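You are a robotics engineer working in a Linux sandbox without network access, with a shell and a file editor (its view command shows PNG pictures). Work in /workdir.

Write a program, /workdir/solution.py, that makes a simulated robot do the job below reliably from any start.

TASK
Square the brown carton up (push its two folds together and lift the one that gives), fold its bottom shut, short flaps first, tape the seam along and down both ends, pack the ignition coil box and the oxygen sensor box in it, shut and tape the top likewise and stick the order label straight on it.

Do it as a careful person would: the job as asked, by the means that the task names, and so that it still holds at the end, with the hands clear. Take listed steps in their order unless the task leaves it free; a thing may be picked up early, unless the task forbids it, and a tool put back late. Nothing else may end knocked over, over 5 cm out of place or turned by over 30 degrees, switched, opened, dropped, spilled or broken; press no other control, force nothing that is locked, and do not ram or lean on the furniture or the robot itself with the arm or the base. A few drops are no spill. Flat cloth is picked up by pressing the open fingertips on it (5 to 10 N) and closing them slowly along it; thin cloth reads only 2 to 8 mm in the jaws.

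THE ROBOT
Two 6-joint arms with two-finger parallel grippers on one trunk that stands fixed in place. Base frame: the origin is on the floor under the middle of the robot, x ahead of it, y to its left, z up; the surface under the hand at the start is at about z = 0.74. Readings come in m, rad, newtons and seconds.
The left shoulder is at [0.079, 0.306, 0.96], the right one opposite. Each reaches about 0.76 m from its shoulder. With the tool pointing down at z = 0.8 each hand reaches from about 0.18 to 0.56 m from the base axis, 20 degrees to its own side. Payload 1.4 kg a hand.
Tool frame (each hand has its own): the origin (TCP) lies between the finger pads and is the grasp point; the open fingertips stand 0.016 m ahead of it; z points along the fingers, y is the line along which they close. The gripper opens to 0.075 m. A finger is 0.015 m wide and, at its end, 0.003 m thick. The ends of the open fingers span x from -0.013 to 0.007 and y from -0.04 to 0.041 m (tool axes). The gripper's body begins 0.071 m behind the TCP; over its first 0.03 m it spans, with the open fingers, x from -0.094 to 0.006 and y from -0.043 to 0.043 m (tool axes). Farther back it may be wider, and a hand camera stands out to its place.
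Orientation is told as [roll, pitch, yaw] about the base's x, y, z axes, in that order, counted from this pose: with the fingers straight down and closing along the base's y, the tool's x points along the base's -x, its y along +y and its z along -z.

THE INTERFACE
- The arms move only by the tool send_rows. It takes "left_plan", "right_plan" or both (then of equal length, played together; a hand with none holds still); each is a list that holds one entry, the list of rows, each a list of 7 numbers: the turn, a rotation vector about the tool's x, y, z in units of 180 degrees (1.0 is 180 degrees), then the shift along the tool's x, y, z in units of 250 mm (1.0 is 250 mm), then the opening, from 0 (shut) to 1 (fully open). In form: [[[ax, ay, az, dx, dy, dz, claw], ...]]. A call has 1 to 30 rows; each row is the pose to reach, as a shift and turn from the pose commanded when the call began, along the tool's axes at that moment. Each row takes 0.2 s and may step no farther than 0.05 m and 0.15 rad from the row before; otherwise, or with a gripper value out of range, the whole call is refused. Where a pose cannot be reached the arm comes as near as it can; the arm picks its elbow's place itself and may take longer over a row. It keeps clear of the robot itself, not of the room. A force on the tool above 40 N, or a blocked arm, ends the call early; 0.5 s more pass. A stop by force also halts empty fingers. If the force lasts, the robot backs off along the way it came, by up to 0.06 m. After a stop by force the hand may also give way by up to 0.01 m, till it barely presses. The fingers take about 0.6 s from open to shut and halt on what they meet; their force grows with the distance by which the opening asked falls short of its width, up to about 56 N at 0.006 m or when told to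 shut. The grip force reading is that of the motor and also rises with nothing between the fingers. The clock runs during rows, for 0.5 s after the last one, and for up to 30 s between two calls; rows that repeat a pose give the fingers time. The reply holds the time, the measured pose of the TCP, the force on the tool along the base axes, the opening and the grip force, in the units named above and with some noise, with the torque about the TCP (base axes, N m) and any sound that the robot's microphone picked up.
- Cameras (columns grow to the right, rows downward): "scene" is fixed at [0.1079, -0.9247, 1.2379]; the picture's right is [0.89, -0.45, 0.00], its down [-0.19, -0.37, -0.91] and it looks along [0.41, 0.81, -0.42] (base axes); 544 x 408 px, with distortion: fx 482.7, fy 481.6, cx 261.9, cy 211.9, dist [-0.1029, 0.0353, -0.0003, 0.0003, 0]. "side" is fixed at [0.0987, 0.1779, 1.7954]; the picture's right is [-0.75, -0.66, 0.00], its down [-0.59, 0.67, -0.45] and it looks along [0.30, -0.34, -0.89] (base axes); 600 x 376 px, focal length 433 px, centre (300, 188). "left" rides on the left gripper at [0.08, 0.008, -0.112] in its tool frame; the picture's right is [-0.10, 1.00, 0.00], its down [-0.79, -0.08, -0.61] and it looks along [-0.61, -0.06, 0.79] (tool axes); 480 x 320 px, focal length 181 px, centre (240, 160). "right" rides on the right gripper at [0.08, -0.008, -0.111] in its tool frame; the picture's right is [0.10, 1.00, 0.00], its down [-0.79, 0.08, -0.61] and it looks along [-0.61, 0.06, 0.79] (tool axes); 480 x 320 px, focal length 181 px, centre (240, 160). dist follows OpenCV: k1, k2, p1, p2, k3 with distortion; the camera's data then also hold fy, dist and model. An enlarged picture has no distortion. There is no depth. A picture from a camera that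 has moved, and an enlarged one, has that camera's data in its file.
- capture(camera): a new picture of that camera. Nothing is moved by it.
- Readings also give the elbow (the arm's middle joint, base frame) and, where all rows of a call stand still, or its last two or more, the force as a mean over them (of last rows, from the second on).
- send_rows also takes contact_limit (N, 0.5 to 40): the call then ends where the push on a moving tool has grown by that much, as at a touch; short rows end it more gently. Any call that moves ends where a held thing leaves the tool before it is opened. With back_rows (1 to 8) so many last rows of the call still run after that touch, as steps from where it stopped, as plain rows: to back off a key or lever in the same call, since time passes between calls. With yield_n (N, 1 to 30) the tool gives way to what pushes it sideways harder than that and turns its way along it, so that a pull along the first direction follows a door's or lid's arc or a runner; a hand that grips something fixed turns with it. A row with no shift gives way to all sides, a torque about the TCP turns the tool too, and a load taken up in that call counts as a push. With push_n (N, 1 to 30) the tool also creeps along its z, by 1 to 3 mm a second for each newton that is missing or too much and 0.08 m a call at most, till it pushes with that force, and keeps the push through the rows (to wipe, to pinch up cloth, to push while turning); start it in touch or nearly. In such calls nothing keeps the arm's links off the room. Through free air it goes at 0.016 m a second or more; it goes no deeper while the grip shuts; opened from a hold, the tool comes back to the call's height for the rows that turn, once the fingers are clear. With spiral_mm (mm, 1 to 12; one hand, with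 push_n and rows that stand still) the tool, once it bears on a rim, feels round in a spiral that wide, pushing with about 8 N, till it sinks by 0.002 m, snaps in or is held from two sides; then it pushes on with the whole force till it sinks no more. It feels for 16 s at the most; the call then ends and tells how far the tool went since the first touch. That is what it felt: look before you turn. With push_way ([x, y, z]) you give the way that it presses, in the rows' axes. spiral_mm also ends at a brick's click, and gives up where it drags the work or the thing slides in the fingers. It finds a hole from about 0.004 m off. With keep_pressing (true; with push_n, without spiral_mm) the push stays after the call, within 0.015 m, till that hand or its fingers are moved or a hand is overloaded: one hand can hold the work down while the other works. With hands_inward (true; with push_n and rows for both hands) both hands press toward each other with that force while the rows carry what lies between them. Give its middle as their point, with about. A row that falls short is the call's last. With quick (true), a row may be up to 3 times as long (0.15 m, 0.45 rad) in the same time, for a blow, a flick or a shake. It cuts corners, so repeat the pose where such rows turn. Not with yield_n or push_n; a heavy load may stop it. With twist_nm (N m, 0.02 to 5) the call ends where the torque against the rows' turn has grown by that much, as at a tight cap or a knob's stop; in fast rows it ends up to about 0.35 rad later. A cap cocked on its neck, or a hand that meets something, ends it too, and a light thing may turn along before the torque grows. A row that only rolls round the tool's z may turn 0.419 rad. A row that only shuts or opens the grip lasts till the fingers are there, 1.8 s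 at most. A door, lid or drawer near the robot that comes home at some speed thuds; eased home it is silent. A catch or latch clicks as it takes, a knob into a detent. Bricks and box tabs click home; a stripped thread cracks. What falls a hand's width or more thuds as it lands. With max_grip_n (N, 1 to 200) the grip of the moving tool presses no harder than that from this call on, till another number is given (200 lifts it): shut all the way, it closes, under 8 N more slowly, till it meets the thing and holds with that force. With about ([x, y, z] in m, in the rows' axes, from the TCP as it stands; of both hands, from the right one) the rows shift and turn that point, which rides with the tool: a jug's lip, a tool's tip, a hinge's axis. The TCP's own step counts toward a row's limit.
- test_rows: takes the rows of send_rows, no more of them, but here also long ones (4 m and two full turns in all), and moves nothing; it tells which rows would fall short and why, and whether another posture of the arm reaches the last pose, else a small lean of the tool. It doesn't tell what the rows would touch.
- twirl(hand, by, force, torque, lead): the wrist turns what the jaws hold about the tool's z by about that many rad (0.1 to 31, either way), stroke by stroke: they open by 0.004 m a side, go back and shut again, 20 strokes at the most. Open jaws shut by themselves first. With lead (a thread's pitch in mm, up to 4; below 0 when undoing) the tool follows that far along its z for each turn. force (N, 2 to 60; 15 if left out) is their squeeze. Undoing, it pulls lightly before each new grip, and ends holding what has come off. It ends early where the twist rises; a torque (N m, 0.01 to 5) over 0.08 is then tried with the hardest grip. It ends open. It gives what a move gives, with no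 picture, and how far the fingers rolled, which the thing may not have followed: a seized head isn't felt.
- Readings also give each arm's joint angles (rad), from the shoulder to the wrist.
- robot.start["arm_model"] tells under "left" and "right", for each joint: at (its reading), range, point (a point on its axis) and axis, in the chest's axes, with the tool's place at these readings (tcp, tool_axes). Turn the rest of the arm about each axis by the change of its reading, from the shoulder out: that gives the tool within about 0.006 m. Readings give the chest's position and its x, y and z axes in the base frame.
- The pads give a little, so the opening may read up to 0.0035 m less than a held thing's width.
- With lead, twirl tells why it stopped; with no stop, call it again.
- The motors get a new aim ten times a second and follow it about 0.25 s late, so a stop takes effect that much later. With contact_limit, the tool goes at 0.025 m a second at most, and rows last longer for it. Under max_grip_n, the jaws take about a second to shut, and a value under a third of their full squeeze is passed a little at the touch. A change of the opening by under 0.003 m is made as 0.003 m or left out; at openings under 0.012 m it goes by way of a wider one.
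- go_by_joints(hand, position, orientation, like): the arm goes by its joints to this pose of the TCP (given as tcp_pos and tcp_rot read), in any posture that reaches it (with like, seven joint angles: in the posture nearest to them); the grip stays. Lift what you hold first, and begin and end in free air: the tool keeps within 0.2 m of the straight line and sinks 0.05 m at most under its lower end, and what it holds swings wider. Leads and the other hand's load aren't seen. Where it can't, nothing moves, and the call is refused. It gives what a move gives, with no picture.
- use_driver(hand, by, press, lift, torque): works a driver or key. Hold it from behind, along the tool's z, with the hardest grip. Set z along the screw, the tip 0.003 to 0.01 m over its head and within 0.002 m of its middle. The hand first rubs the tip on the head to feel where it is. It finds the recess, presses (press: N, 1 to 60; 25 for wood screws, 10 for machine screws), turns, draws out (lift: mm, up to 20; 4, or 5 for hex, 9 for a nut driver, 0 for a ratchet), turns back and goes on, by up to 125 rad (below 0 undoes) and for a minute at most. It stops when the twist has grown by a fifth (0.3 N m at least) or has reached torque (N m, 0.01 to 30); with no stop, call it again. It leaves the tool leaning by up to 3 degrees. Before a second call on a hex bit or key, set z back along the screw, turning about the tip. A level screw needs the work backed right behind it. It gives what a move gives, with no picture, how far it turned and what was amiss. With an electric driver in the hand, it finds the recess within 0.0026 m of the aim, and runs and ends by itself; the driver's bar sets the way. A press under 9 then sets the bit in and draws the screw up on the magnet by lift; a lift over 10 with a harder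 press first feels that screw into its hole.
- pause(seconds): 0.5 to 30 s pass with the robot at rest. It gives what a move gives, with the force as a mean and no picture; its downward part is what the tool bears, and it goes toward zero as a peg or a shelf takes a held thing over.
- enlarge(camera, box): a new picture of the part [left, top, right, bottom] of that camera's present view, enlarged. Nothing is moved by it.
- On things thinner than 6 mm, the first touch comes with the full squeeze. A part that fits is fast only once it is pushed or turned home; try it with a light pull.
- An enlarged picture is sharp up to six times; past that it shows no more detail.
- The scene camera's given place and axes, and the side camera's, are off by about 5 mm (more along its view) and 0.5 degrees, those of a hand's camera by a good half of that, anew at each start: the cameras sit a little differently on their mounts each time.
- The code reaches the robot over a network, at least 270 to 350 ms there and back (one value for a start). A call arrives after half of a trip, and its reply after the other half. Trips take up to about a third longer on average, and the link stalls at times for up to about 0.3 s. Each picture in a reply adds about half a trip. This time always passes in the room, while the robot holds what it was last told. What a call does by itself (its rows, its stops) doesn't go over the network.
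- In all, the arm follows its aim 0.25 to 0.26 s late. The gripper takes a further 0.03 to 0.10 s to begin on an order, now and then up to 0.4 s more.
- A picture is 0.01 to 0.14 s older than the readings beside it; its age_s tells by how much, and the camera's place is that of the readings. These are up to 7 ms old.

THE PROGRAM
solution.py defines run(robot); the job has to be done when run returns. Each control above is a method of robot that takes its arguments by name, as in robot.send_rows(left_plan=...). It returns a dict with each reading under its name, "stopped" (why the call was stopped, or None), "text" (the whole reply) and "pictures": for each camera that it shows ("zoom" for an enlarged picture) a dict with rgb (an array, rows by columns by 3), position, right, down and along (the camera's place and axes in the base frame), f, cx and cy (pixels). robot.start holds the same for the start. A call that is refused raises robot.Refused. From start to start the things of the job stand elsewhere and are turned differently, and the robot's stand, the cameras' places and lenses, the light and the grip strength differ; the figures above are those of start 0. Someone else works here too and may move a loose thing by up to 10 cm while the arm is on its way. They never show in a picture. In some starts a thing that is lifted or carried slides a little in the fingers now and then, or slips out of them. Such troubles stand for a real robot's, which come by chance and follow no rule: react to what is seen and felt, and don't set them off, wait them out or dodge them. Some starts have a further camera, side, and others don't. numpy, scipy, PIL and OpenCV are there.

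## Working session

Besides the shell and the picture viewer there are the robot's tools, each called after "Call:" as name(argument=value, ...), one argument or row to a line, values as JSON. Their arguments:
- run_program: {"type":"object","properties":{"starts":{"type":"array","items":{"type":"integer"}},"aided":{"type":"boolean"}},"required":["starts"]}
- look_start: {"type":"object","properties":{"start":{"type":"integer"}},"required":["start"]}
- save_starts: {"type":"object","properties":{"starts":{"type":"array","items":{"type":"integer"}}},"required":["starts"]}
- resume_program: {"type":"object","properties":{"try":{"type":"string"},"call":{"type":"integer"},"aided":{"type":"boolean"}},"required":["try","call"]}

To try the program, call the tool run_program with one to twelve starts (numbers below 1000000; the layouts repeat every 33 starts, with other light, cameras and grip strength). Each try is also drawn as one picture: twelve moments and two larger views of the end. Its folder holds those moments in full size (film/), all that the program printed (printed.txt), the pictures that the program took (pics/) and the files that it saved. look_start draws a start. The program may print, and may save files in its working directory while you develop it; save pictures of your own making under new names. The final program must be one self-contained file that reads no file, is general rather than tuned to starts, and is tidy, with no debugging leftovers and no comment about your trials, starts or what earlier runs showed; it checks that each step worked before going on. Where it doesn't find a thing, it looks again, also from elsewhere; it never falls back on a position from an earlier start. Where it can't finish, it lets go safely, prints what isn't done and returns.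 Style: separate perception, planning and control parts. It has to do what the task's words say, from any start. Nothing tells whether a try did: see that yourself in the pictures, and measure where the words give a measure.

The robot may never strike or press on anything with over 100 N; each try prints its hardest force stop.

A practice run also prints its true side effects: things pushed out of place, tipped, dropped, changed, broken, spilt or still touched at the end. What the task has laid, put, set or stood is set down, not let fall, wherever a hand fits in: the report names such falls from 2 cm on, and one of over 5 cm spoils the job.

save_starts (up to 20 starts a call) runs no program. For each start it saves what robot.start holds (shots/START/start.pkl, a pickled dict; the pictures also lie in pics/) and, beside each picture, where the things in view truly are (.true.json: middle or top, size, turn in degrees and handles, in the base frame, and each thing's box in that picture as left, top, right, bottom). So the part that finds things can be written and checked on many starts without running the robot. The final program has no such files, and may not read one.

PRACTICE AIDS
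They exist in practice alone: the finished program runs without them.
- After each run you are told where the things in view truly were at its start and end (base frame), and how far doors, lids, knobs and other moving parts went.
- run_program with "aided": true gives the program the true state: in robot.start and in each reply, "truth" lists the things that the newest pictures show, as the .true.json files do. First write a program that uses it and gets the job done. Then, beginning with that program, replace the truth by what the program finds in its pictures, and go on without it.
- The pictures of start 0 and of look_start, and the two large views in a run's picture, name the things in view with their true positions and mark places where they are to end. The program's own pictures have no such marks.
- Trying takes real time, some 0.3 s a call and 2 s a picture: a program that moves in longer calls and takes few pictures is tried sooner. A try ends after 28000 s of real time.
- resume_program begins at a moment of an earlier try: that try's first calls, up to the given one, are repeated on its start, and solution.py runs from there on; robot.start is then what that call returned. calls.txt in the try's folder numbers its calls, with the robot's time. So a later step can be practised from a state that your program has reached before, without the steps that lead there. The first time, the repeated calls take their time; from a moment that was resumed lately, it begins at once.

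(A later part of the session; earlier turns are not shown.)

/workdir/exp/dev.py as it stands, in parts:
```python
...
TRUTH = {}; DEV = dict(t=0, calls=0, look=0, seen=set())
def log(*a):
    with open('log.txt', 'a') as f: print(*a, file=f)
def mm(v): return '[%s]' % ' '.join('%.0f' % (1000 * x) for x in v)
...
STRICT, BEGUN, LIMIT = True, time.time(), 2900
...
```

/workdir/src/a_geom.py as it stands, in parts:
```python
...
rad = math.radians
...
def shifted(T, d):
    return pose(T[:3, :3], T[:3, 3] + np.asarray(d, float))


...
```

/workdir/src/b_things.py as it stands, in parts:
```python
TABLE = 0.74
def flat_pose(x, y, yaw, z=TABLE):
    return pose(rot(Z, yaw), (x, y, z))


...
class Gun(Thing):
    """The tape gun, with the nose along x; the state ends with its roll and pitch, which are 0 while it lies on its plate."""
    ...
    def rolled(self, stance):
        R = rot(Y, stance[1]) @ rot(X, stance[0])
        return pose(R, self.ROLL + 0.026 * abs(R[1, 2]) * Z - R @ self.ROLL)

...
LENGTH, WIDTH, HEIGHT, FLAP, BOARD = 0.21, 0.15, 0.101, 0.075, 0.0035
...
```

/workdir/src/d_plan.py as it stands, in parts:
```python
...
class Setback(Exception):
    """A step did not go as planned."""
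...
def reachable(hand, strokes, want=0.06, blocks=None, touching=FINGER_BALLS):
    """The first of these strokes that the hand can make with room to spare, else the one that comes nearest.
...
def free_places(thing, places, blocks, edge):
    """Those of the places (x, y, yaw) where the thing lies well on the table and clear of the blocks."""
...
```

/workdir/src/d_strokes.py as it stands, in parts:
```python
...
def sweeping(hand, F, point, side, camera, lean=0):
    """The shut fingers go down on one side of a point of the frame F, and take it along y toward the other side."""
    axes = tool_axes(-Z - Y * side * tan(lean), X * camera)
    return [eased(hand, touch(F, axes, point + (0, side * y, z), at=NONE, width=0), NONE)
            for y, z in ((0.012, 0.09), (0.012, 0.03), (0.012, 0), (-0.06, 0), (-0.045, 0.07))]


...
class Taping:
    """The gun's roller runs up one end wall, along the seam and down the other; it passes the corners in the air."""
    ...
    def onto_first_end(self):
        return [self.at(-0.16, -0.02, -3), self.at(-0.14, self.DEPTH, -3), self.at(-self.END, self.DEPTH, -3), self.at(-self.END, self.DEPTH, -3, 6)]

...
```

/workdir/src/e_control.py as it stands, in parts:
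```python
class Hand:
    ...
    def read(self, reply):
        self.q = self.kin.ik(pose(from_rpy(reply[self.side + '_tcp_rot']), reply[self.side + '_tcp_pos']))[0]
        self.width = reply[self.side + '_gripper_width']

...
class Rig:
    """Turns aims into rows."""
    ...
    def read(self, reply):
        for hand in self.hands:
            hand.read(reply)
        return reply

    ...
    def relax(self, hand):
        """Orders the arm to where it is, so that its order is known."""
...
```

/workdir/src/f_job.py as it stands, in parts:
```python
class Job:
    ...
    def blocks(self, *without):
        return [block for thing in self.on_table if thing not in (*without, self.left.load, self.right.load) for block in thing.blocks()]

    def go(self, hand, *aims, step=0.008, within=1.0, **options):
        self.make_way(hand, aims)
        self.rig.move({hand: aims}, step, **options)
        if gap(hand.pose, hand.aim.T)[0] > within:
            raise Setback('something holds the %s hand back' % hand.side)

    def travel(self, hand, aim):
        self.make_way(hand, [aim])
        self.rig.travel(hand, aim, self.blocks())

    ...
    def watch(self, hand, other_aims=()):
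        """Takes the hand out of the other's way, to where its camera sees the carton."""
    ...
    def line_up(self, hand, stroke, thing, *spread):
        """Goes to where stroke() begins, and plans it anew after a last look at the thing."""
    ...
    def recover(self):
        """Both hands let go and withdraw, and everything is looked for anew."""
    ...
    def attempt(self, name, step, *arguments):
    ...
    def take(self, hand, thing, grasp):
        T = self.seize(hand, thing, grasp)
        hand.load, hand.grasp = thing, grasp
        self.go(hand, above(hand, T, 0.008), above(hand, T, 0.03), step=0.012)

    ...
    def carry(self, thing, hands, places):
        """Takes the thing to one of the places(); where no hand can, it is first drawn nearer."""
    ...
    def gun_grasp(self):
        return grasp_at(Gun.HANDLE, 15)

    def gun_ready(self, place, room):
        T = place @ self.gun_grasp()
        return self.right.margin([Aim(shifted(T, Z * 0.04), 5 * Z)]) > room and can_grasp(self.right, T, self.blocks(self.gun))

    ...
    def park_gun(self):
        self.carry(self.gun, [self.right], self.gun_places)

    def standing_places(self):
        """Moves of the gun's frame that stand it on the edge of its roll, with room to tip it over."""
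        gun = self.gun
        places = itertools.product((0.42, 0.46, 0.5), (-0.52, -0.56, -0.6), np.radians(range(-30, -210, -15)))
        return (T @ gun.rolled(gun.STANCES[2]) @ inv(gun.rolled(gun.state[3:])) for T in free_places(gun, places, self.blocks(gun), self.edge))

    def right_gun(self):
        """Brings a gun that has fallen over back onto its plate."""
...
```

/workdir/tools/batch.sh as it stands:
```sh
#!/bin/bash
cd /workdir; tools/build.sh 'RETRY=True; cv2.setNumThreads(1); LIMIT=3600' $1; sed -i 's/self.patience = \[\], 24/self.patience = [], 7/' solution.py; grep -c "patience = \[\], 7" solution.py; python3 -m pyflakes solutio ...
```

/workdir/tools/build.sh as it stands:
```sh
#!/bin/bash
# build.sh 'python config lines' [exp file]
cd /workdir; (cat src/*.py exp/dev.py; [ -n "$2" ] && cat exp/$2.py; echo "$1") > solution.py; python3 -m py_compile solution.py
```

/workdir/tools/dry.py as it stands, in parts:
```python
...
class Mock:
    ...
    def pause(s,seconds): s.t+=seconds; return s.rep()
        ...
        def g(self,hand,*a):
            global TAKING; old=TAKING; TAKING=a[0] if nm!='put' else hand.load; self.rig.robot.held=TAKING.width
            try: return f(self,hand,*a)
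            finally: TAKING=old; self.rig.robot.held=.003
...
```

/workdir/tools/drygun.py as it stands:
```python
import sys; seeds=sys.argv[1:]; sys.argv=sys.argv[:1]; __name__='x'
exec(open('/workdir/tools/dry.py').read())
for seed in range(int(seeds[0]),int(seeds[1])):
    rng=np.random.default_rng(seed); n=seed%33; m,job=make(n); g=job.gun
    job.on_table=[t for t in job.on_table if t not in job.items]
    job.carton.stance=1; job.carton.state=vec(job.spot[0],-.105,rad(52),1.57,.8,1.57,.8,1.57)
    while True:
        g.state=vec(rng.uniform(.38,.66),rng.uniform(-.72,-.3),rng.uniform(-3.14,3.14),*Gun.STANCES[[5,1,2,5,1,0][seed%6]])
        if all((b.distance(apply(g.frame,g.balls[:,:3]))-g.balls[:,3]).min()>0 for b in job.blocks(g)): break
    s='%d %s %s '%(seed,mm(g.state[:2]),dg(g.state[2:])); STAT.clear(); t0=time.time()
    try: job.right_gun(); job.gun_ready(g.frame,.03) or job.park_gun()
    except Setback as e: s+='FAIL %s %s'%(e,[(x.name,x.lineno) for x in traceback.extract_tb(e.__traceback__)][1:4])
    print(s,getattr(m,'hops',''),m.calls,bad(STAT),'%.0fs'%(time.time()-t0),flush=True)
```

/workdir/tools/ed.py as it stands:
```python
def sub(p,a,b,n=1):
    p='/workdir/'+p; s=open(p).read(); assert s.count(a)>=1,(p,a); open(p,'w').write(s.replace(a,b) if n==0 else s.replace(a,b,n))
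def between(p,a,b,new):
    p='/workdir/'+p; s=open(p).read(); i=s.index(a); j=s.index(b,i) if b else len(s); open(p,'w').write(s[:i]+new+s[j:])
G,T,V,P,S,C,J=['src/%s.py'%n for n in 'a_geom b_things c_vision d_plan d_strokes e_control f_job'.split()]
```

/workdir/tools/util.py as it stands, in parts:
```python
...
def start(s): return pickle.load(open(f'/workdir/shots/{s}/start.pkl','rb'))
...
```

```bash
cd /workdir && python3 - <<'EOF'
exec(open('/workdir/tools/ed.py').read())
sub(J,"(-0.52, -0.56, -0.6), np.radians","(-0.56, -0.6, -0.52), np.radians")
EOF
cat > exp/drop.py <<'EOF'
STOP = 4
def extra(job):
    k = int(job.rig.robot.start['left_tcp_pos'][0] * 1e4); rng = np.random.default_rng(k); job.patience = 99
    right, gun = job.right, job.gun
    job.watch(job.left)
    top = flat_pose(job.spot[0], -0.105, rad(52), TABLE + HEIGHT + FLAP)
    def ready():
        job.right_gun()
        if not job.gun_ready(gun.frame, 0.03): job.park_gun()
    def where(s):
        job.rig.robot.capture(camera='scene'); g = TRUTH['red tape gun']; log('   %s GUN' % s, mm(g['centre']), g['yaw'], g['tilt'], mm(g['handles'][0]), DEV['t'] - g['when'])
    _send = Rig.send
    def send(self, orders, **o):
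        if right not in orders: return _send(self, orders, **o)
        Rig.send = _send; rows = orders[right]; i = int(rng.integers(len(rows) // 2, len(rows))); rows = rows[:i + 2].copy(); rows[i:, 6] = 0.05
        log('DROP at row', i, 'of', len(orders[right]))
        try: _send(self, {right: rows}, **o)
        finally: self.relax(right); right.load = None; self.pause(0.5)
        raise Setback('test drop')
    for n in range(9):
        if time.time() - BEGUN > 1200: break
        try:
            if n == k % 2:
                log('TEST FLIP')
                places = list(itertools.product((0.42, 0.46, 0.5), (-0.62, -0.66), np.radians(range(-30, 180, 15))))
                job.carry(gun, [right], lambda: (T @ gun.rolled(gun.STANCES[2]) for T in free_places(gun, places, job.blocks(gun), job.edge)))
                aims = job.line_up(right, lambda: reachable(right, (sweeping(right, gun.frame, Gun.ROLL + (0, -0.045, 0.078), -1, c, 35) for c in (1, -1)), 0.04), gun, 0.008, 0.06)
                job.go(right, *aims)
            else:
                job.take(right, gun, job.gun_grasp()); Rig.send = send
                job.travel(right, Taping(shifted(top, -Z * FLAP * (n % 2)), right.grasp).onto_first_end()[0])
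        except Setback as e: log('PRINT test', e)
        where('FALLEN'); job.recover()
        ok = job.attempt('ready', ready); where('RESULT %s' % ok)
        if not ok: break
EOF
(timeout 500 python3 tools/drygun.py 0 18 & timeout 500 python3 tools/drygun.py 18 36; wait) | grep "180.0"; cat tools/dryall.sh; tools/dryall.sh | cut -c1-250; tools/batch.sh drop
```

```text
0 [558 -607] [-165.2 180.0 -4.0]   HOOK-tape 34 mr=-0.044 obstr=-0.047 camr=0.004 4s
18 [492 -419] [-78.9 180.0 -4.0]   HOOK-tape 33 obstr=-0.047 camr=0.004 4s
21 [405 -455] [173.0 180.0 -4.0]   HOOK-tape 32 obstr=-0.047 camr=0.004 4s
3 [404 -621] [108.4 180.0 -4.0]   HOOK-tape 33 obstr=-0.047 camr=0.004 4s
24 [472 -550] [26.9 180.0 -4.0]   21 obstr=-0.047 camr=0.006 2s
6 [531 -576] [-47.1 180.0 -4.0]   22 obstr=-0.047 camr=0.006 2s
27 [575 -588] [-136.3 180.0 -4.0]   HOOK-tape 36 mr=-0.044 obstr=-0.047 camr=0.004 4s
9 [624 -600] [37.1 180.0 -4.0]   HOOK-tape 33 obstr=-0.047 camr=0.004 4s
30 [446 -540] [-146.7 180.0 -4.0]   31 mr=-0.045 obstr=-0.047 camr=0.004 4s
12 [450 -322] [-111.8 180.0 -4.0]   HOOK-tape 35 mr=-0.044 obstr=-0.047 camr=0.004 4s
15 [574 -377] [-56.0 180.0 -4.0]   HOOK-tape 33 obstr=-0.047 camr=0.004 4s
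33 [504 -481] [146.8 180.0 -4.0]   HOOK-tape 32 obstr=-0.047 camr=0.004 4s
#!/bin/bash
cd /workdir; export OMP_NUM_THREADS=1 OPENBLAS_NUM_THREADS=1
python3 tools/dry.py "$@" $(seq 0 16) > /tmp/d1.txt 2>&1 & python3 tools/dry.py "$@" $(seq 17 32) > /tmp/d2.txt 2>&1; wait; cat /tmp/d1.txt /tmp/d2.txt
0 0.415  268 calls 53 looks 985 s cpu 30 | 
1 0.415  DRAG-oxyg 277 calls 55 looks 1008 s cpu 36 | 14 pack  (9s)
2 0.421  HOOK-tape 271 calls 55 looks 1004 s cpu 32 | 4 square_up obstr=-0.003 (0s)
3 0.415  263 calls 51 looks 973 s cpu 30 | 
4 0.415  263 calls 51 looks 974 s cpu 30 | 14 pack obstl=0.008 (4s)
5 0.415  276 calls 55 looks 1001 s cpu 31 | 
6 0.415  262 calls 51 looks 976 s cpu 30 | 
7 0.415  270 calls 53 looks 1004 s cpu 27 | 
8 0.415  279 calls 55 looks 1019 s cpu 33 | 2 make_room obstl=-0.001 (2s)
9 0.415  276 calls 55 looks 1003 s cpu 32 | 
10 0.415  272 calls 53 looks 1003 s cpu 34 | 
11 0.415  261 calls 51 looks 961 s cpu 32 | 4 square_up obstr=-0.009 (0s)
12 0.415  269 calls 53 looks 983 s cpu 33 | 
13 0.415  267 calls 53 looks 983 s cpu 30 | 2 make_room obstl=0.006 (1s)
14 0.415  262 calls 51 looks 970 s cpu 29 | 
15 0.415  268 calls 53 looks 983 s cpu 28 | 
16 0.415  268 calls 53 looks 978 s cpu 27 | 
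17 0.428  266 calls 53 looks 992 s cpu 33 | 
18 0.415  272 calls 53 looks 994 s cpu 32 | 
19 0.415  261 calls 51 looks 971 s cpu 31 | 
20 0.415  270 calls 53 looks 986 s cpu 30 | 20 lay_label arms=0.002 (2s)
21 0.415  277 calls 55 looks 1007 s cpu 32 | 4 square_up obstr=-0.009 (0s)
22 0.415  260 calls 51 looks 962 s cpu 28 | 
23 0.44  265 calls 53 looks 978 s cpu 27 | 
24 0.415  HOOK-oxyg DRAG-oxyg 288 calls 59 looks 1043 s cpu 32 | 2 make_room obstr=0.007 obstl=-0.002 (3s)
25 0.415  268 calls 53 looks 992 s cpu 32 | 13 pack obstr=0.006 ml=0.008 (5s)
26 0.415  HOOK-oxyg 267 calls 54 looks 984 s cpu 32 | 13 pack obstl=0.006 (8s)
27 0.415  278 calls 55 looks 1005 s cpu 35 | 
28 0.445  256 calls 51 looks 963 s cpu 32 | 
29 0.415  276 calls 55 looks 1015 s cpu 34 | 
30 0.415  DRAG-igni 266 calls 53 looks 971 s cpu 28 | 
31 0.415  278 calls 55 looks 1022 s cpu 33 | 
32 0.415  261 calls 51 looks 968 s cpu 28 | 
1
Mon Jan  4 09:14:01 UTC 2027
```

Call:
run_program(
  starts=[0,2,1,5,7,10,13,29],
  aided=true,
)

```text
start 0: the program ran to its end; ended at 579 s after 269 calls; force stops 0; side effects: none; picture: runs/069_start0/film.png
truly, at the start (base frame, m): ignition coil box middle [0.303, 0.005, 0.762], turned -84.0 degrees; brown carton inside top [0.355, -0.275, 0.818], turned -51.0 degrees; oxygen sensor box middle [0.483, 0.004, 0.76], turned -116.0 degrees; order label middle [0.647, 0.011, 0.815], turned -74.0 degrees; brown carton left bottom flap middle [0.305, -0.277, 0.748], turned to 0.0 degrees (shut 90.0, open 0.0); brown carton front bottom flap middle [0.321, -0.303, 0.742], turned to 0.0 degrees (shut 90.0, open 0.0); brown carton left wall middle [0.371, -0.224, 0.748], turned to 2.0 degrees (shut 90.0, open 0.0); brown carton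 back bottom flap middle [0.415, -0.42, 0.751], turned to 0.0 degrees (shut 90.0, open 0.0); brown carton left top flap middle [0.437, -0.17, 0.748], turned to 0.0 degrees (shut 90.0, open 0.0); brown carton front top flap middle [0.459, -0.191, 0.742], turned to 0.0 degrees (shut 90.0, open 0.0); brown carton back wall middle [0.484, -0.364, 0.751], turned to 178.0 degrees (shut 90.0, open 0.0); brown carton right bottom flap middle [0.437, -0.441, 0.744], turned to -0.0 degrees (shut 90.0, open 0.0); brown carton back top flap middle [0.553, -0.308, 0.751], turned to 0.0 degrees (shut 90.0, open 0.0); scrap tray middle [0.605, 0.637, 0.755], turned -89.0 degrees
truly, at the end (base frame, m): ignition coil box middle [0.354, 0.143, 0.762], turned -15.0 degrees; brown carton inside top [0.385, -0.123, 0.818], turned -89.0 degrees; oxygen sensor box middle [0.529, 0.123, 0.76], turned 179.0 degrees; order label middle [0.648, 0.011, 0.815], turned -74.0 degrees; brown carton left bottom flap middle [0.344, -0.093, 0.748], turned to 0.2 degrees (shut 90.0, open 0.0); brown carton left wall middle [0.429, -0.093, 0.748], turned to 2.0 degrees (shut 90.0, open 0.0); brown carton front bottom flap middle [0.341, -0.124, 0.742], turned to 0.1 degrees (shut 90.0, open 0.0); brown carton right bottom flap middle [0.346, -0.304, 0.745], turned to 0.3 degrees (shut 90.0, open 0.0); brown carton back bottom flap middle [0.342, -0.273, 0.751], turned to 0.0 degrees (shut 90.0, open 0.0); red tape gun middle [0.606, -0.108, 0.793], turned 118.0 degrees; brown carton left top flap middle [0.514, -0.092, 0.748], turned to 0.4 degrees (shut 90.0, open 0.0); brown carton right wall middle [0.431, -0.303, 0.744], turned to 2.0 degrees (shut 90.0, open 0.0); brown carton back wall middle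 [0.431, -0.273, 0.751], turned to 178.0 degrees (shut 90.0, open 0.0); brown carton front top flap middle [0.518, -0.122, 0.742], turned to -0.0 degrees (shut 90.0, open 0.0); brown carton right top flap middle [0.516, -0.302, 0.744], turned to 0.1 degrees (shut 90.0, open 0.0); brown carton back top flap middle [0.52, -0.272, 0.751], turned to 0.3 degrees (shut 90.0, open 0.0)
truly, parts that move: brown carton left bottom flap turns from 90 (shut) to 0 (open) degrees: 0 at the start, 0 to 0.2 on the way, 0.2 at the end; brown carton front bottom flap turns from 90 (shut) to 0 (open) degrees: 0 at the start, 0 to 0.1 on the way, 0.1 at the end; brown carton left wall turns from 90 (shut) to 0 (open) degrees: 2 at the start, 2 to 2 on the way, 2 at the end; brown carton back bottom flap turns from 90 (shut) to 0 (open) degrees: 0 at the start, 0 to 0.5 on the way, 0 at the end; brown carton left top flap turns from 90 (shut) to 0 (open) degrees: 0 at the start, 0 to 0.4 on the way, 0.4 at the end; brown carton front top flap turns from 90 (shut) to 0 (open) degrees: 0 at the start, 0 to 0.1 on the way, -0 at the end; brown carton back wall turns from 90 (shut) to 0 (open) degrees: 178 at the start, 178 to 178 on the way, 178 at the end; brown carton right bottom flap turns from 90 (shut) to 0 (open) degrees: -0 at the start, -0.1 to 0.3 on the way, 0.3 at the end

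start 2: the program ran to its end; ended at 714 s after 326 calls; force stops 0; side effects: wj gun on the floor; picture: runs/069_start2/film.png
truly, at the start (base frame, m): ignition coil box middle [0.455, 0.0, 0.762], turned -40.0 degrees; brown carton inside top [0.493, -0.214, 0.818], turned -128.0 degrees; oxygen sensor box middle [0.501, 0.156, 0.76], turned 51.0 degrees; order label middle [0.686, 0.059, 0.815], turned -113.0 degrees; brown carton back bottom flap middle [0.365, -0.304, 0.751], turned to 0.0 degrees (shut 90.0, open 0.0); brown carton front bottom flap middle [0.459, -0.187, 0.742], turned to 0.0 degrees (shut 90.0, open 0.0); brown carton left bottom flap middle [0.48, -0.166, 0.748], turned to 0.0 degrees (shut 90.0, open 0.0); brown carton back wall middle [0.435, -0.36, 0.751], turned to 178.0 degrees (shut 90.0, open 0.0); brown carton left wall middle [0.547, -0.218, 0.748], turned to 2.0 degrees (shut 90.0, open 0.0); brown carton back top flap middle [0.505, -0.415, 0.751], turned to 0.0 degrees (shut 90.0, open 0.0); brown carton front top flap middle [0.598, -0.297, 0.742], turned to 0.0 degrees (shut 90.0, open 0.0); brown carton left top flap middle [0.613, -0.271, 0.748], turned to 0.0 degrees (shut 90.0, open 0.0)
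truly, at the end (base frame, m): brown carton middle [0.435, -0.123, 0.742], turned -90.0 degrees; ignition coil box middle [0.387, 0.176, 0.762], turned -91.0 degrees; brown carton inside top [0.39, -0.123, 0.819], turned -90.0 degrees; oxygen sensor box middle [0.501, 0.156, 0.76], turned 51.0 degrees; order label middle [0.686, 0.059, 0.815], turned -113.0 degrees; brown carton right top flap middle [0.519, -0.304, 0.744], turned to -0.1 degrees (shut 90.0, open 0.0); brown carton back wall middle [0.434, -0.273, 0.751], turned to 178.0 degrees (shut 90.0, open 0.0); brown carton left bottom flap middle [0.35, -0.093, 0.748], turned to 0.4 degrees (shut 90.0, open 0.0); brown carton back bottom flap middle [0.345, -0.273, 0.751], turned to -0.0 degrees (shut 90.0, open 0.0); brown carton back top flap middle [0.523, -0.274, 0.751], turned to 0.5 degrees (shut 90.0, open 0.0); brown carton left wall middle [0.435, -0.093, 0.748], turned to 2.0 degrees (shut 90.0, open 0.0); brown carton front bottom flap middle [0.346, -0.123, 0.742], turned to -0.0 degrees (shut 90.0, open 0.0); brown carton left top flap middle [0.52, -0.094, 0.748], turned to 0.0 degrees (shut 90.0, open 0.0); brown carton front top flap middle [0.524, -0.124, 0.742], turned to 0.0 degrees (shut 90.0, open 0.0)
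truly, parts that move: brown carton back bottom flap turns from 90 (shut) to 0 (open) degrees: 0 at the start, 0 to 0 on the way, -0 at the end; brown carton front bottom flap turns from 90 (shut) to 0 (open) degrees: 0 at the start, 0 to 0 on the way, -0 at the end; brown carton left bottom flap turns from 90 (shut) to 0 (open) degrees: 0 at the start, 0 to 0.4 on the way, 0.4 at the end; brown carton back wall turns from 90 (shut) to 0 (open) degrees: 178 at the start, 178 to 178 on the way, 178 at the end; brown carton left wall turns from 90 (shut) to 0 (open) degrees: 2 at the start, 2 to 2 on the way, 2 at the end; brown carton back top flap turns from 90 (shut) to 0 (open) degrees: 0 at the start, 0 to 0.5 on the way, 0.5 at the end; brown carton front top flap turns from 90 (shut) to 0 (open) degrees: 0 at the start, 0 to 0 on the way, 0 at the end; brown carton left top flap turns from 90 (shut) to 0 (open) degrees: 0 at the start, 0 to 0 on the way, 0 at the end

start 1: the program ran to its end; ended at 473 s after 245 calls; force stops 1, the hardest at 40 N; side effects: none; picture: runs/069_start1/film.png
truly, at the start (base frame, m): brown carton middle [0.512, -0.194, 0.742], turned -119.0 degrees; ignition coil box middle [0.449, 0.082, 0.762], turned -153.0 degrees; brown carton inside top [0.472, -0.173, 0.818], turned -119.0 degrees; oxygen sensor box middle [0.689, -0.012, 0.76], turned -177.0 degrees; order label middle [0.682, 0.136, 0.815], turned -83.0 degrees; brown carton back bottom flap middle [0.362, -0.283, 0.751], turned to 0.0 degrees (shut 90.0, open 0.0); brown carton front bottom flap middle [0.434, -0.152, 0.742], turned to 0.0 degrees (shut 90.0, open 0.0); brown carton left bottom flap middle [0.452, -0.127, 0.748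], turned to 0.0 degrees (shut 90.0, open 0.0); brown carton back wall middle [0.439, -0.326, 0.751], turned to 178.0 degrees (shut 90.0, open 0.0); brown carton left wall middle [0.526, -0.168, 0.748], turned to 2.0 degrees (shut 90.0, open 0.0); brown carton back top flap middle [0.517, -0.368, 0.751], turned to 0.0 degrees (shut 90.0, open 0.0); brown carton front top flap middle [0.589, -0.237, 0.742], turned to 0.0 degrees (shut 90.0, open 0.0); brown carton left top flap middle [0.6, -0.209, 0.748], turned to 0.0 degrees (shut 90.0, open 0.0)
truly, at the end (base frame, m): ignition coil box middle [0.456, 0.135, 0.762], turned -165.0 degrees; brown carton inside top [0.385, -0.114, 0.819], turned -93.0 degrees; oxygen sensor box middle [0.689, -0.012, 0.76], turned -177.0 degrees; order label middle [0.682, 0.136, 0.815], turned -83.0 degrees; brown carton left bottom flap middle [0.346, -0.082, 0.748], turned to 0.4 degrees (shut 90.0, open 0.0); brown carton left wall middle [0.431, -0.086, 0.748], turned to 2.0 degrees (shut 90.0, open 0.0); brown carton front bottom flap middle [0.341, -0.112, 0.742], turned to -0.0 degrees (shut 90.0, open 0.0); brown carton left top flap middle [0.516, -0.09, 0.748], turned to 0.0 degrees (shut 90.0, open 0.0); brown carton back wall middle [0.423, -0.266, 0.751], turned to 178.0 degrees (shut 90.0, open 0.0); brown carton back bottom flap middle [0.334, -0.262, 0.751], turned to 0.0 degrees (shut 90.0, open 0.0); brown carton front top flap middle [0.518, -0.12, 0.742], turned to 0.0 degrees (shut 90.0, open 0.0); red tape gun middle [0.615, -0.437, 0.769], turned 113.0 degrees; brown carton back top flap middle [0.512, -0.27, 0.751], turned to 0.5 degrees (shut 90.0, open 0.0)
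truly, parts that move: brown carton back bottom flap turns from 90 (shut) to 0 (open) degrees: 0 at the start, 0 to 0 on the way, 0 at the end; brown carton front bottom flap turns from 90 (shut) to 0 (open) degrees: 0 at the start, 0 to 0 on the way, -0 at the end; brown carton left bottom flap turns from 90 (shut) to 0 (open) degrees: 0 at the start, 0 to 0.4 on the way, 0.4 at the end; brown carton back wall turns from 90 (shut) to 0 (open) degrees: 178 at the start, 178 to 178 on the way, 178 at the end; brown carton left wall turns from 90 (shut) to 0 (open) degrees: 2 at the start, 2 to 2 on the way, 2 at the end; brown carton back top flap turns from 90 (shut) to 0 (open) degrees: 0 at the start, 0 to 0.5 on the way, 0.5 at the end; brown carton front top flap turns from 90 (shut) to 0 (open) degrees: 0 at the start, 0 to 0 on the way, 0 at the end; brown carton left top flap turns from 90 (shut) to 0 (open) degrees: 0 at the start, 0 to 0 on the way, 0 at the end

start 5: the program ran to its end; ended at 816 s after 320 calls; force stops 0; side effects: wj gun on the floor; picture: runs/069_start5/film.png
truly, at the start (base frame, m): brown carton middle [0.418, -0.184, 0.742], turned -85.0 degrees; ignition coil box middle [0.298, 0.121, 0.762], turned -90.0 degrees; brown carton inside top [0.374, -0.188, 0.818], turned -85.0 degrees; oxygen sensor box middle [0.505, 0.049, 0.76], turned -115.0 degrees; order label middle [0.619, 0.161, 0.815], turned -76.0 degrees; brown carton left bottom flap middle [0.331, -0.161, 0.748], turned to 0.0 degrees (shut 90.0, open 0.0); brown carton front bottom flap middle [0.33, -0.191, 0.742], turned to 0.0 degrees (shut 90.0, open 0.0); brown carton left wall middle [0.416, -0.154, 0.748], turned to 2.0 degrees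 (shut 90.0, open 0.0); brown carton back bottom flap middle [0.342, -0.341, 0.751], turned to 0.0 degrees (shut 90.0, open 0.0); brown carton left top flap middle [0.501, -0.147, 0.748], turned to 0.0 degrees (shut 90.0, open 0.0); brown carton front top flap middle [0.507, -0.177, 0.742], turned to 0.0 degrees (shut 90.0, open 0.0); brown carton back wall middle [0.43, -0.334, 0.751], turned to 178.0 degrees (shut 90.0, open 0.0); brown carton right bottom flap middle [0.348, -0.37, 0.744], turned to -0.0 degrees (shut 90.0, open 0.0); brown carton right wall middle [0.433, -0.364, 0.744], turned to 2.0 degrees (shut 90.0, open 0.0); brown carton back top flap middle [0.519, -0.326, 0.751], turned to 0.0 degrees (shut 90.0, open 0.0); brown carton right top flap middle [0.518, -0.357, 0.744], turned to -0.0 degrees (shut 90.0, open 0.0)
truly, at the end (base frame, m): ignition coil box middle [0.344, 0.181, 0.762], turned -90.0 degrees; brown carton inside top [0.404, -0.118, 0.818], turned -119.0 degrees; oxygen sensor box middle [0.485, 0.12, 0.76], turned 180.0 degrees; order label middle [0.619, 0.161, 0.815], turned -76.0 degrees; brown carton right top flap middle [0.431, -0.338, 0.744], turned to -0.1 degrees (shut 90.0, open 0.0); brown carton back top flap middle [0.449, -0.313, 0.751], turned to 0.5 degrees (shut 90.0, open 0.0); brown carton left bottom flap middle [0.383, -0.072, 0.748], turned to 0.0 degrees (shut 90.0, open 0.0); label feeder middle [0.652, 0.168, 0.777], turned -76.0 degrees; brown carton right wall middle [0.357, -0.297, 0.744], turned to 2.0 degrees (shut 90.0, open 0.0); brown carton back wall middle [0.371, -0.27, 0.751], turned to 178.0 degrees (shut 90.0, open 0.0); brown carton front bottom flap middle [0.365, -0.096, 0.742], turned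 to 0.0 degrees (shut 90.0, open 0.0); brown carton left wall middle [0.457, -0.112, 0.748], turned to 2.0 degrees (shut 90.0, open 0.0); brown carton right bottom flap middle [0.282, -0.256, 0.744], turned to 0.0 degrees (shut 90.0, open 0.0); brown carton back bottom flap middle [0.293, -0.228, 0.751], turned to 0.0 degrees (shut 90.0, open 0.0)
truly, parts that move: brown carton left bottom flap turns from 90 (shut) to 0 (open) degrees: 0 at the start, 0 to 0 on the way, 0 at the end; brown carton front bottom flap turns from 90 (shut) to 0 (open) degrees: 0 at the start, 0 to 0 on the way, 0 at the end; brown carton left wall turns from 90 (shut) to 0 (open) degrees: 2 at the start, 2 to 2 on the way, 2 at the end; brown carton back bottom flap turns from 90 (shut) to 0 (open) degrees: 0 at the start, 0 to 0 on the way, 0 at the end; brown carton left top flap turns from 90 (shut) to 0 (open) degrees: 0 at the start, 0 to 0 on the way, 0 at the end; brown carton front top flap turns from 90 (shut) to 0 (open) degrees: 0 at the start, 0 to 0 on the way, 0 at the end; brown carton back wall turns from 90 (shut) to 0 (open) degrees: 178 at the start, 178 to 178 on the way, 178 at the end; brown carton right bottom flap turns from 90 (shut) to 0 (open) degrees: -0 at the start, -0 to -0 on the way, 0 at the end

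start 7: the program ran to its end; ended at 546 s after 237 calls; force stops 0; side effects: none; picture: runs/069_start7/film.png
truly, at the start (base frame, m): ignition coil box middle [0.326, 0.003, 0.762], turned 90.0 degrees; brown carton inside top [0.44, -0.219, 0.818], turned -148.0 degrees; oxygen sensor box middle [0.446, -0.021, 0.76], turned -178.0 degrees; order label middle [0.527, 0.134, 0.815], turned -93.0 degrees; brown carton back bottom flap middle [0.29, -0.261, 0.751], turned to 0.0 degrees (shut 90.0, open 0.0); brown carton right bottom flap middle [0.267, -0.281, 0.744], turned to -0.0 degrees (shut 90.0, open 0.0); brown carton back wall middle [0.337, -0.337, 0.751], turned to 178.0 degrees (shut 90.0, open 0.0); brown carton right wall middle [0.312, -0.353, 0.744], turned to 2.0 degrees (shut 90.0, open 0.0); brown carton front bottom flap middle [0.417, -0.182, 0.742], turned to 0.0 degrees (shut 90.0, open 0.0); brown carton left bottom flap middle [0.444, -0.169, 0.748], turned to 0.0 degrees (shut 90.0, open 0.0); brown carton left wall middle [0.49, -0.241, 0.748], turned to 2.0 degrees (shut 90.0, open 0.0); brown carton back top flap middle [0.385, -0.412, 0.751], turned to 0.0 degrees (shut 90.0, open 0.0); brown carton right top flap middle [0.357, -0.424, 0.744], turned to -0.0 degrees (shut 90.0, open 0.0); brown carton front top flap middle [0.511, -0.332, 0.742], turned to 0.0 degrees (shut 90.0, open 0.0); brown carton left top flap middle [0.535, -0.313, 0.748], turned to 0.0 degrees (shut 90.0, open 0.0); label feeder middle [0.56, 0.132, 0.777], turned -93.0 degrees
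truly, at the end (base frame, m): ignition coil box middle [0.372, 0.099, 0.762], turned 180.0 degrees; brown carton inside top [0.373, -0.146, 0.818], turned -93.0 degrees; oxygen sensor box middle [0.434, 0.199, 0.76], turned 150.0 degrees; order label middle [0.527, 0.134, 0.815], turned -93.0 degrees; brown carton left bottom flap middle [0.334, -0.115, 0.748], turned to 0.4 degrees (shut 90.0, open 0.0); brown carton left wall middle [0.419, -0.118, 0.748], turned to 2.0 degrees (shut 90.0, open 0.0); brown carton right wall middle [0.409, -0.329, 0.744], turned to 2.0 degrees (shut 90.0, open 0.0); brown carton right bottom flap middle [0.325, -0.324, 0.744], turned to -0.0 degrees (shut 90.0, open 0.0); brown carton back wall middle [0.411, -0.298, 0.751], turned to 178.0 degrees (shut 90.0, open 0.0); brown carton back bottom flap middle [0.322, -0.294, 0.751], turned to 0.0 degrees (shut 90.0, open 0.0); brown carton front bottom flap middle [0.329, -0.144, 0.742], turned to 0.0 degrees (shut 90.0, open 0.0); brown carton right top flap middle [0.494, -0.332, 0.744], turned to -0.1 degrees (shut 90.0, open 0.0); brown carton left top flap middle [0.504, -0.122, 0.748], turned to 0.0 degrees (shut 90.0, open 0.0); brown carton back top flap middle [0.5, -0.302, 0.751], turned to 0.5 degrees (shut 90.0, open 0.0); red tape gun middle [0.615, -0.474, 0.793], turned 68.0 degrees; label feeder middle [0.56, 0.132, 0.777], turned -93.0 degrees
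truly, parts that move: brown carton back bottom flap turns from 90 (shut) to 0 (open) degrees: 0 at the start, 0 to 0 on the way, 0 at the end; brown carton right bottom flap turns from 90 (shut) to 0 (open) degrees: -0 at the start, -0 to -0 on the way, -0 at the end; brown carton back wall turns from 90 (shut) to 0 (open) degrees: 178 at the start, 178 to 178 on the way, 178 at the end; brown carton right wall turns from 90 (shut) to 0 (open) degrees: 2 at the start, 2 to 2 on the way, 2 at the end; brown carton front bottom flap turns from 90 (shut) to 0 (open) degrees: 0 at the start, 0 to 0 on the way, 0 at the end; brown carton left bottom flap turns from 90 (shut) to 0 (open) degrees: 0 at the start, 0 to 0.4 on the way, 0.4 at the end; brown carton left wall turns from 90 (shut) to 0 (open) degrees: 2 at the start, 2 to 2 on the way, 2 at the end; brown carton back top flap turns from 90 (shut) to 0 (open) degrees: 0 at the start, 0 to 0.5 on the way, 0.5 at the end

start 10: the program ran to its end; ended at 285 s after 187 calls; force stops 0; side effects: none; picture: runs/069_start10/film.png
truly, at the start (base frame, m): brown carton middle [0.362, -0.159, 0.742], turned -91.0 degrees; ignition coil box middle [0.342, 0.225, 0.762], turned -71.0 degrees; brown carton inside top [0.317, -0.158, 0.818], turned -91.0 degrees; oxygen sensor box middle [0.366, 0.058, 0.76], turned 12.0 degrees; order label middle [0.48, 0.223, 0.815], turned -80.0 degrees; brown carton left bottom flap middle [0.278, -0.127, 0.748], turned to 0.0 degrees (shut 90.0, open 0.0); brown carton left wall middle [0.363, -0.129, 0.748], turned to 2.0 degrees (shut 90.0, open 0.0); brown carton front bottom flap middle [0.273, -0.157, 0.742], turned to 0.0 degrees (shut 90.0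, open 0.0); brown carton left top flap middle [0.447, -0.131, 0.748], turned to 0.0 degrees (shut 90.0, open 0.0); brown carton front top flap middle [0.451, -0.161, 0.742], turned to 0.0 degrees (shut 90.0, open 0.0); brown carton back bottom flap middle [0.27, -0.307, 0.751], turned to 0.0 degrees (shut 90.0, open 0.0); brown carton back wall middle [0.359, -0.309, 0.751], turned to 178.0 degrees (shut 90.0, open 0.0); brown carton right bottom flap middle [0.273, -0.337, 0.744], turned to -0.0 degrees (shut 90.0, open 0.0); brown carton right wall middle [0.358, -0.339, 0.744], turned to 2.0 degrees (shut 90.0, open 0.0); brown carton back top flap middle [0.447, -0.311, 0.751], turned to 0.0 degrees (shut 90.0, open 0.0); label feeder middle [0.513, 0.229, 0.777], turned -80.0 degrees
truly, at the end (base frame, m): ignition coil box middle [0.342, 0.225, 0.762], turned -71.0 degrees; brown carton inside top [0.317, -0.158, 0.818], turned -91.0 degrees; oxygen sensor box middle [0.328, 0.091, 0.76], turned 13.0 degrees; order label middle [0.48, 0.223, 0.815], turned -80.0 degrees; brown carton left wall middle [0.363, -0.129, 0.748], turned to 2.0 degrees (shut 90.0, open 0.0); brown carton right wall middle [0.358, -0.339, 0.744], turned to 2.0 degrees (shut 90.0, open 0.0); brown carton back wall middle [0.359, -0.309, 0.751], turned to 178.0 degrees (shut 90.0, open 0.0); brown carton left bottom flap middle [0.278, -0.127, 0.748], turned to 0.0 degrees (shut 90.0, open 0.0); brown carton left top flap middle [0.447, -0.131, 0.748], turned to 0.0 degrees (shut 90.0, open 0.0); brown carton back top flap middle [0.447, -0.311, 0.751], turned to 0.0 degrees (shut 90.0, open 0.0); brown carton right bottom flap middle [0.273, -0.337, 0.744], turned to -0.0 degrees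 (shut 90.0, open 0.0); brown carton back bottom flap middle [0.27, -0.307, 0.751], turned to 0.0 degrees (shut 90.0, open 0.0); brown carton front bottom flap middle [0.273, -0.157, 0.742], turned to 0.0 degrees (shut 90.0, open 0.0); brown carton front top flap middle [0.451, -0.161, 0.742], turned to 0.0 degrees (shut 90.0, open 0.0); red tape gun middle [0.439, -0.617, 0.769], turned 25.0 degrees; label feeder middle [0.513, 0.229, 0.777], turned -80.0 degrees
truly, parts that move: brown carton left bottom flap turns from 90 (shut) to 0 (open) degrees: 0 at the start, 0 to 0 on the way, 0 at the end; brown carton left wall turns from 90 (shut) to 0 (open) degrees: 2 at the start, 2 to 2 on the way, 2 at the end; brown carton front bottom flap turns from 90 (shut) to 0 (open) degrees: 0 at the start, 0 to 0 on the way, 0 at the end; brown carton left top flap turns from 90 (shut) to 0 (open) degrees: 0 at the start, 0 to 0 on the way, 0 at the end; brown carton front top flap turns from 90 (shut) to 0 (open) degrees: 0 at the start, 0 to 0 on the way, 0 at the end; brown carton back bottom flap turns from 90 (shut) to 0 (open) degrees: 0 at the start, 0 to 0 on the way, 0 at the end; brown carton back wall turns from 90 (shut) to 0 (open) degrees: 178 at the start, 178 to 178 on the way, 178 at the end; brown carton right bottom flap turns from 90 (shut) to 0 (open) degrees: -0 at the start, -0 to -0 on the way, -0 at the end

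start 13: the program ran to its end; ended at 791 s after 272 calls; force stops 0; side effects: wj gun on the floor; picture: runs/069_start13/film.png
truly, at the start (base frame, m): brown carton middle [0.407, -0.147, 0.742], turned -106.0 degrees; ignition coil box middle [0.535, 0.071, 0.762], turned -91.0 degrees; brown carton inside top [0.364, -0.134, 0.818], turned -106.0 degrees; oxygen sensor box middle [0.316, 0.153, 0.76], turned 83.0 degrees; order label middle [0.425, 0.237, 0.815], turned -83.0 degrees; brown carton front bottom flap middle [0.322, -0.122, 0.742], turned to 0.0 degrees (shut 90.0, open 0.0); brown carton left bottom flap middle [0.334, -0.094, 0.748], turned to 0.0 degrees (shut 90.0, open 0.0); brown carton left wall middle [0.416, -0.118, 0.748], turned to 2.0 degrees (shut 90.0, open 0.0); brown carton back wall middle [0.365, -0.291, 0.751], turned to 178.0 degrees (shut 90.0, open 0.0); brown carton back bottom flap middle [0.28, -0.266, 0.751], turned to 0.0 degrees (shut 90.0, open 0.0); brown carton front top flap middle [0.492, -0.172, 0.742], turned to 0.0 degrees (shut 90.0, open 0.0); brown carton left top flap middle [0.497, -0.142, 0.748], turned to 0.0 degrees (shut 90.0, open 0.0); brown carton back top flap middle [0.45, -0.316, 0.751], turned to 0.0 degrees (shut 90.0, open 0.0); label feeder middle [0.458, 0.241, 0.777], turned -83.0 degrees; red tape gun middle [0.473, -0.476, 0.769], turned -15.0 degrees; leaflet middle [0.723, -0.099, 0.873], turned -89.0 degrees
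truly, at the end (base frame, m): brown carton middle [0.413, -0.126, 0.742], turned -88.0 degrees; ignition coil box middle [0.586, 0.315, 0.762], turned -60.0 degrees; brown carton inside top [0.368, -0.127, 0.818], turned -88.0 degrees; oxygen sensor box middle [0.316, 0.153, 0.76], turned 83.0 degrees; order label middle [0.425, 0.237, 0.815], turned -83.0 degrees; label feeder middle [0.458, 0.241, 0.777], turned -83.0 degrees; brown carton right top flap middle [0.502, -0.304, 0.744], turned to 0.0 degrees (shut 90.0, open 0.0); brown carton back wall middle [0.417, -0.276, 0.751], turned to 178.0 degrees (shut 90.0, open 0.0); brown carton left wall middle [0.412, -0.096, 0.748], turned to 2.0 degrees (shut 90.0, open 0.0); brown carton back top flap middle [0.505, -0.274, 0.751], turned to 0.0 degrees (shut 90.0, open 0.0); brown carton back bottom flap middle [0.328, -0.278, 0.751], turned to 0.0 degrees (shut 90.0, open 0.0); brown carton left bottom flap middle [0.327, -0.098, 0.748], turned to 0.4 degrees (shut 90.0, open 0.0); brown carton left top flap middle [0.497, -0.094, 0.748], turned to 0.0 degrees (shut 90.0, open 0.0); brown carton front bottom flap middle [0.324, -0.129, 0.742], turned to 0.0 degrees (shut 90.0, open 0.0); brown carton front top flap middle [0.501, -0.124, 0.742], turned to 0.0 degrees (shut 90.0, open 0.0)
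truly, parts that move: brown carton front bottom flap turns from 90 (shut) to 0 (open) degrees: 0 at the start, 0 to 0 on the way, 0 at the end; brown carton left bottom flap turns from 90 (shut) to 0 (open) degrees: 0 at the start, 0 to 0.4 on the way, 0.4 at the end; brown carton left wall turns from 90 (shut) to 0 (open) degrees: 2 at the start, 2 to 2 on the way, 2 at the end; brown carton back wall turns from 90 (shut) to 0 (open) degrees: 178 at the start, 178 to 178 on the way, 178 at the end; brown carton back bottom flap turns from 90 (shut) to 0 (open) degrees: 0 at the start, 0 to 0 on the way, 0 at the end; brown carton front top flap turns from 90 (shut) to 0 (open) degrees: 0 at the start, 0 to 0 on the way, 0 at the end; brown carton left top flap turns from 90 (shut) to 0 (open) degrees: 0 at the start, 0 to 0 on the way, 0 at the end; brown carton back top flap turns from 90 (shut) to 0 (open) degrees: 0 at the start, 0 to 0 on the way, 0 at the end

start 29: the program ran to its end; ended at 617 s after 290 calls; force stops 1, the hardest at 70 N; side effects: wj gun on the floor; picture: runs/069_start29/film.png
truly, at the start (base frame, m): brown carton middle [0.502, -0.283, 0.742], turned -89.0 degrees; ignition coil box middle [0.361, -0.031, 0.762], turned 23.0 degrees; brown carton inside top [0.458, -0.284, 0.818], turned -89.0 degrees; oxygen sensor box middle [0.598, -0.014, 0.76], turned -169.0 degrees; order label middle [0.459, 0.135, 0.815], turned -99.0 degrees; brown carton left bottom flap middle [0.417, -0.254, 0.748], turned to 0.0 degrees (shut 90.0, open 0.0); brown carton front bottom flap middle [0.414, -0.284, 0.742], turned to 0.0 degrees (shut 90.0, open 0.0); brown carton back bottom flap middle [0.416, -0.434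, 0.751], turned to 0.0 degrees (shut 90.0, open 0.0); brown carton left wall middle [0.502, -0.253, 0.748], turned to 2.0 degrees (shut 90.0, open 0.0); brown carton right bottom flap middle [0.42, -0.464, 0.744], turned to -0.0 degrees (shut 90.0, open 0.0); label feeder middle [0.491, 0.13, 0.777], turned -99.0 degrees; brown carton back wall middle [0.504, -0.433, 0.751], turned to 178.0 degrees (shut 90.0, open 0.0); brown carton right wall middle [0.505, -0.463, 0.744], turned to 2.0 degrees (shut 90.0, open 0.0); brown carton left top flap middle [0.587, -0.252, 0.748], turned to 0.0 degrees (shut 90.0, open 0.0); brown carton front top flap middle [0.591, -0.282, 0.742], turned to 0.0 degrees (shut 90.0, open 0.0); brown carton back top flap middle [0.593, -0.432, 0.751], turned to 0.0 degrees (shut 90.0, open 0.0)
truly, at the end (base frame, m): brown carton middle [0.434, -0.169, 0.742], turned -91.0 degrees; ignition coil box middle [0.347, 0.218, 0.762], turned 45.0 degrees; brown carton inside top [0.389, -0.168, 0.818], turned -91.0 degrees; oxygen sensor box middle [0.355, 0.106, 0.793], turned -165.0 degrees; order label middle [0.459, 0.135, 0.815], turned -99.0 degrees; label feeder middle [0.491, 0.13, 0.777], turned -99.0 degrees; brown carton right wall middle [0.43, -0.349, 0.744], turned to 2.0 degrees (shut 90.0, open 0.0); brown carton right bottom flap middle [0.345, -0.347, 0.744], turned to -0.0 degrees (shut 90.0, open 0.0); brown carton back wall middle [0.431, -0.319, 0.751], turned to 178.0 degrees (shut 90.0, open 0.0); brown carton right top flap middle [0.515, -0.35, 0.744], turned to -0.0 degrees (shut 90.0, open 0.0); brown carton back bottom flap middle [0.342, -0.317, 0.751], turned to 0.0 degrees (shut 90.0, open 0.0); brown carton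 back top flap middle [0.52, -0.32, 0.751], turned to 0.0 degrees (shut 90.0, open 0.0); brown carton left bottom flap middle [0.349, -0.137, 0.748], turned to 0.0 degrees (shut 90.0, open 0.0); brown carton left wall middle [0.434, -0.139, 0.748], turned to 2.0 degrees (shut 90.0, open 0.0); brown carton left top flap middle [0.519, -0.14, 0.748], turned to 0.0 degrees (shut 90.0, open 0.0); brown carton front bottom flap middle [0.345, -0.167, 0.742], turned to 0.0 degrees (shut 90.0, open 0.0)
truly, parts that move: brown carton left bottom flap turns from 90 (shut) to 0 (open) degrees: 0 at the start, 0 to 0 on the way, 0 at the end; brown carton front bottom flap turns from 90 (shut) to 0 (open) degrees: 0 at the start, 0 to 0 on the way, 0 at the end; brown carton back bottom flap turns from 90 (shut) to 0 (open) degrees: 0 at the start, 0 to 0 on the way, 0 at the end; brown carton left wall turns from 90 (shut) to 0 (open) degrees: 2 at the start, 2 to 2 on the way, 2 at the end; brown carton right bottom flap turns from 90 (shut) to 0 (open) degrees: -0 at the start, -0 to -0 on the way, -0 at the end; brown carton back wall turns from 90 (shut) to 0 (open) degrees: 178 at the start, 178 to 178 on the way, 178 at the end; brown carton right wall turns from 90 (shut) to 0 (open) degrees: 2 at the start, 2 to 2 on the way, 2 at the end; brown carton left top flap turns from 90 (shut) to 0 (open) degrees: 0 at the start, 0 to 0 on the way, 0 at the end
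```

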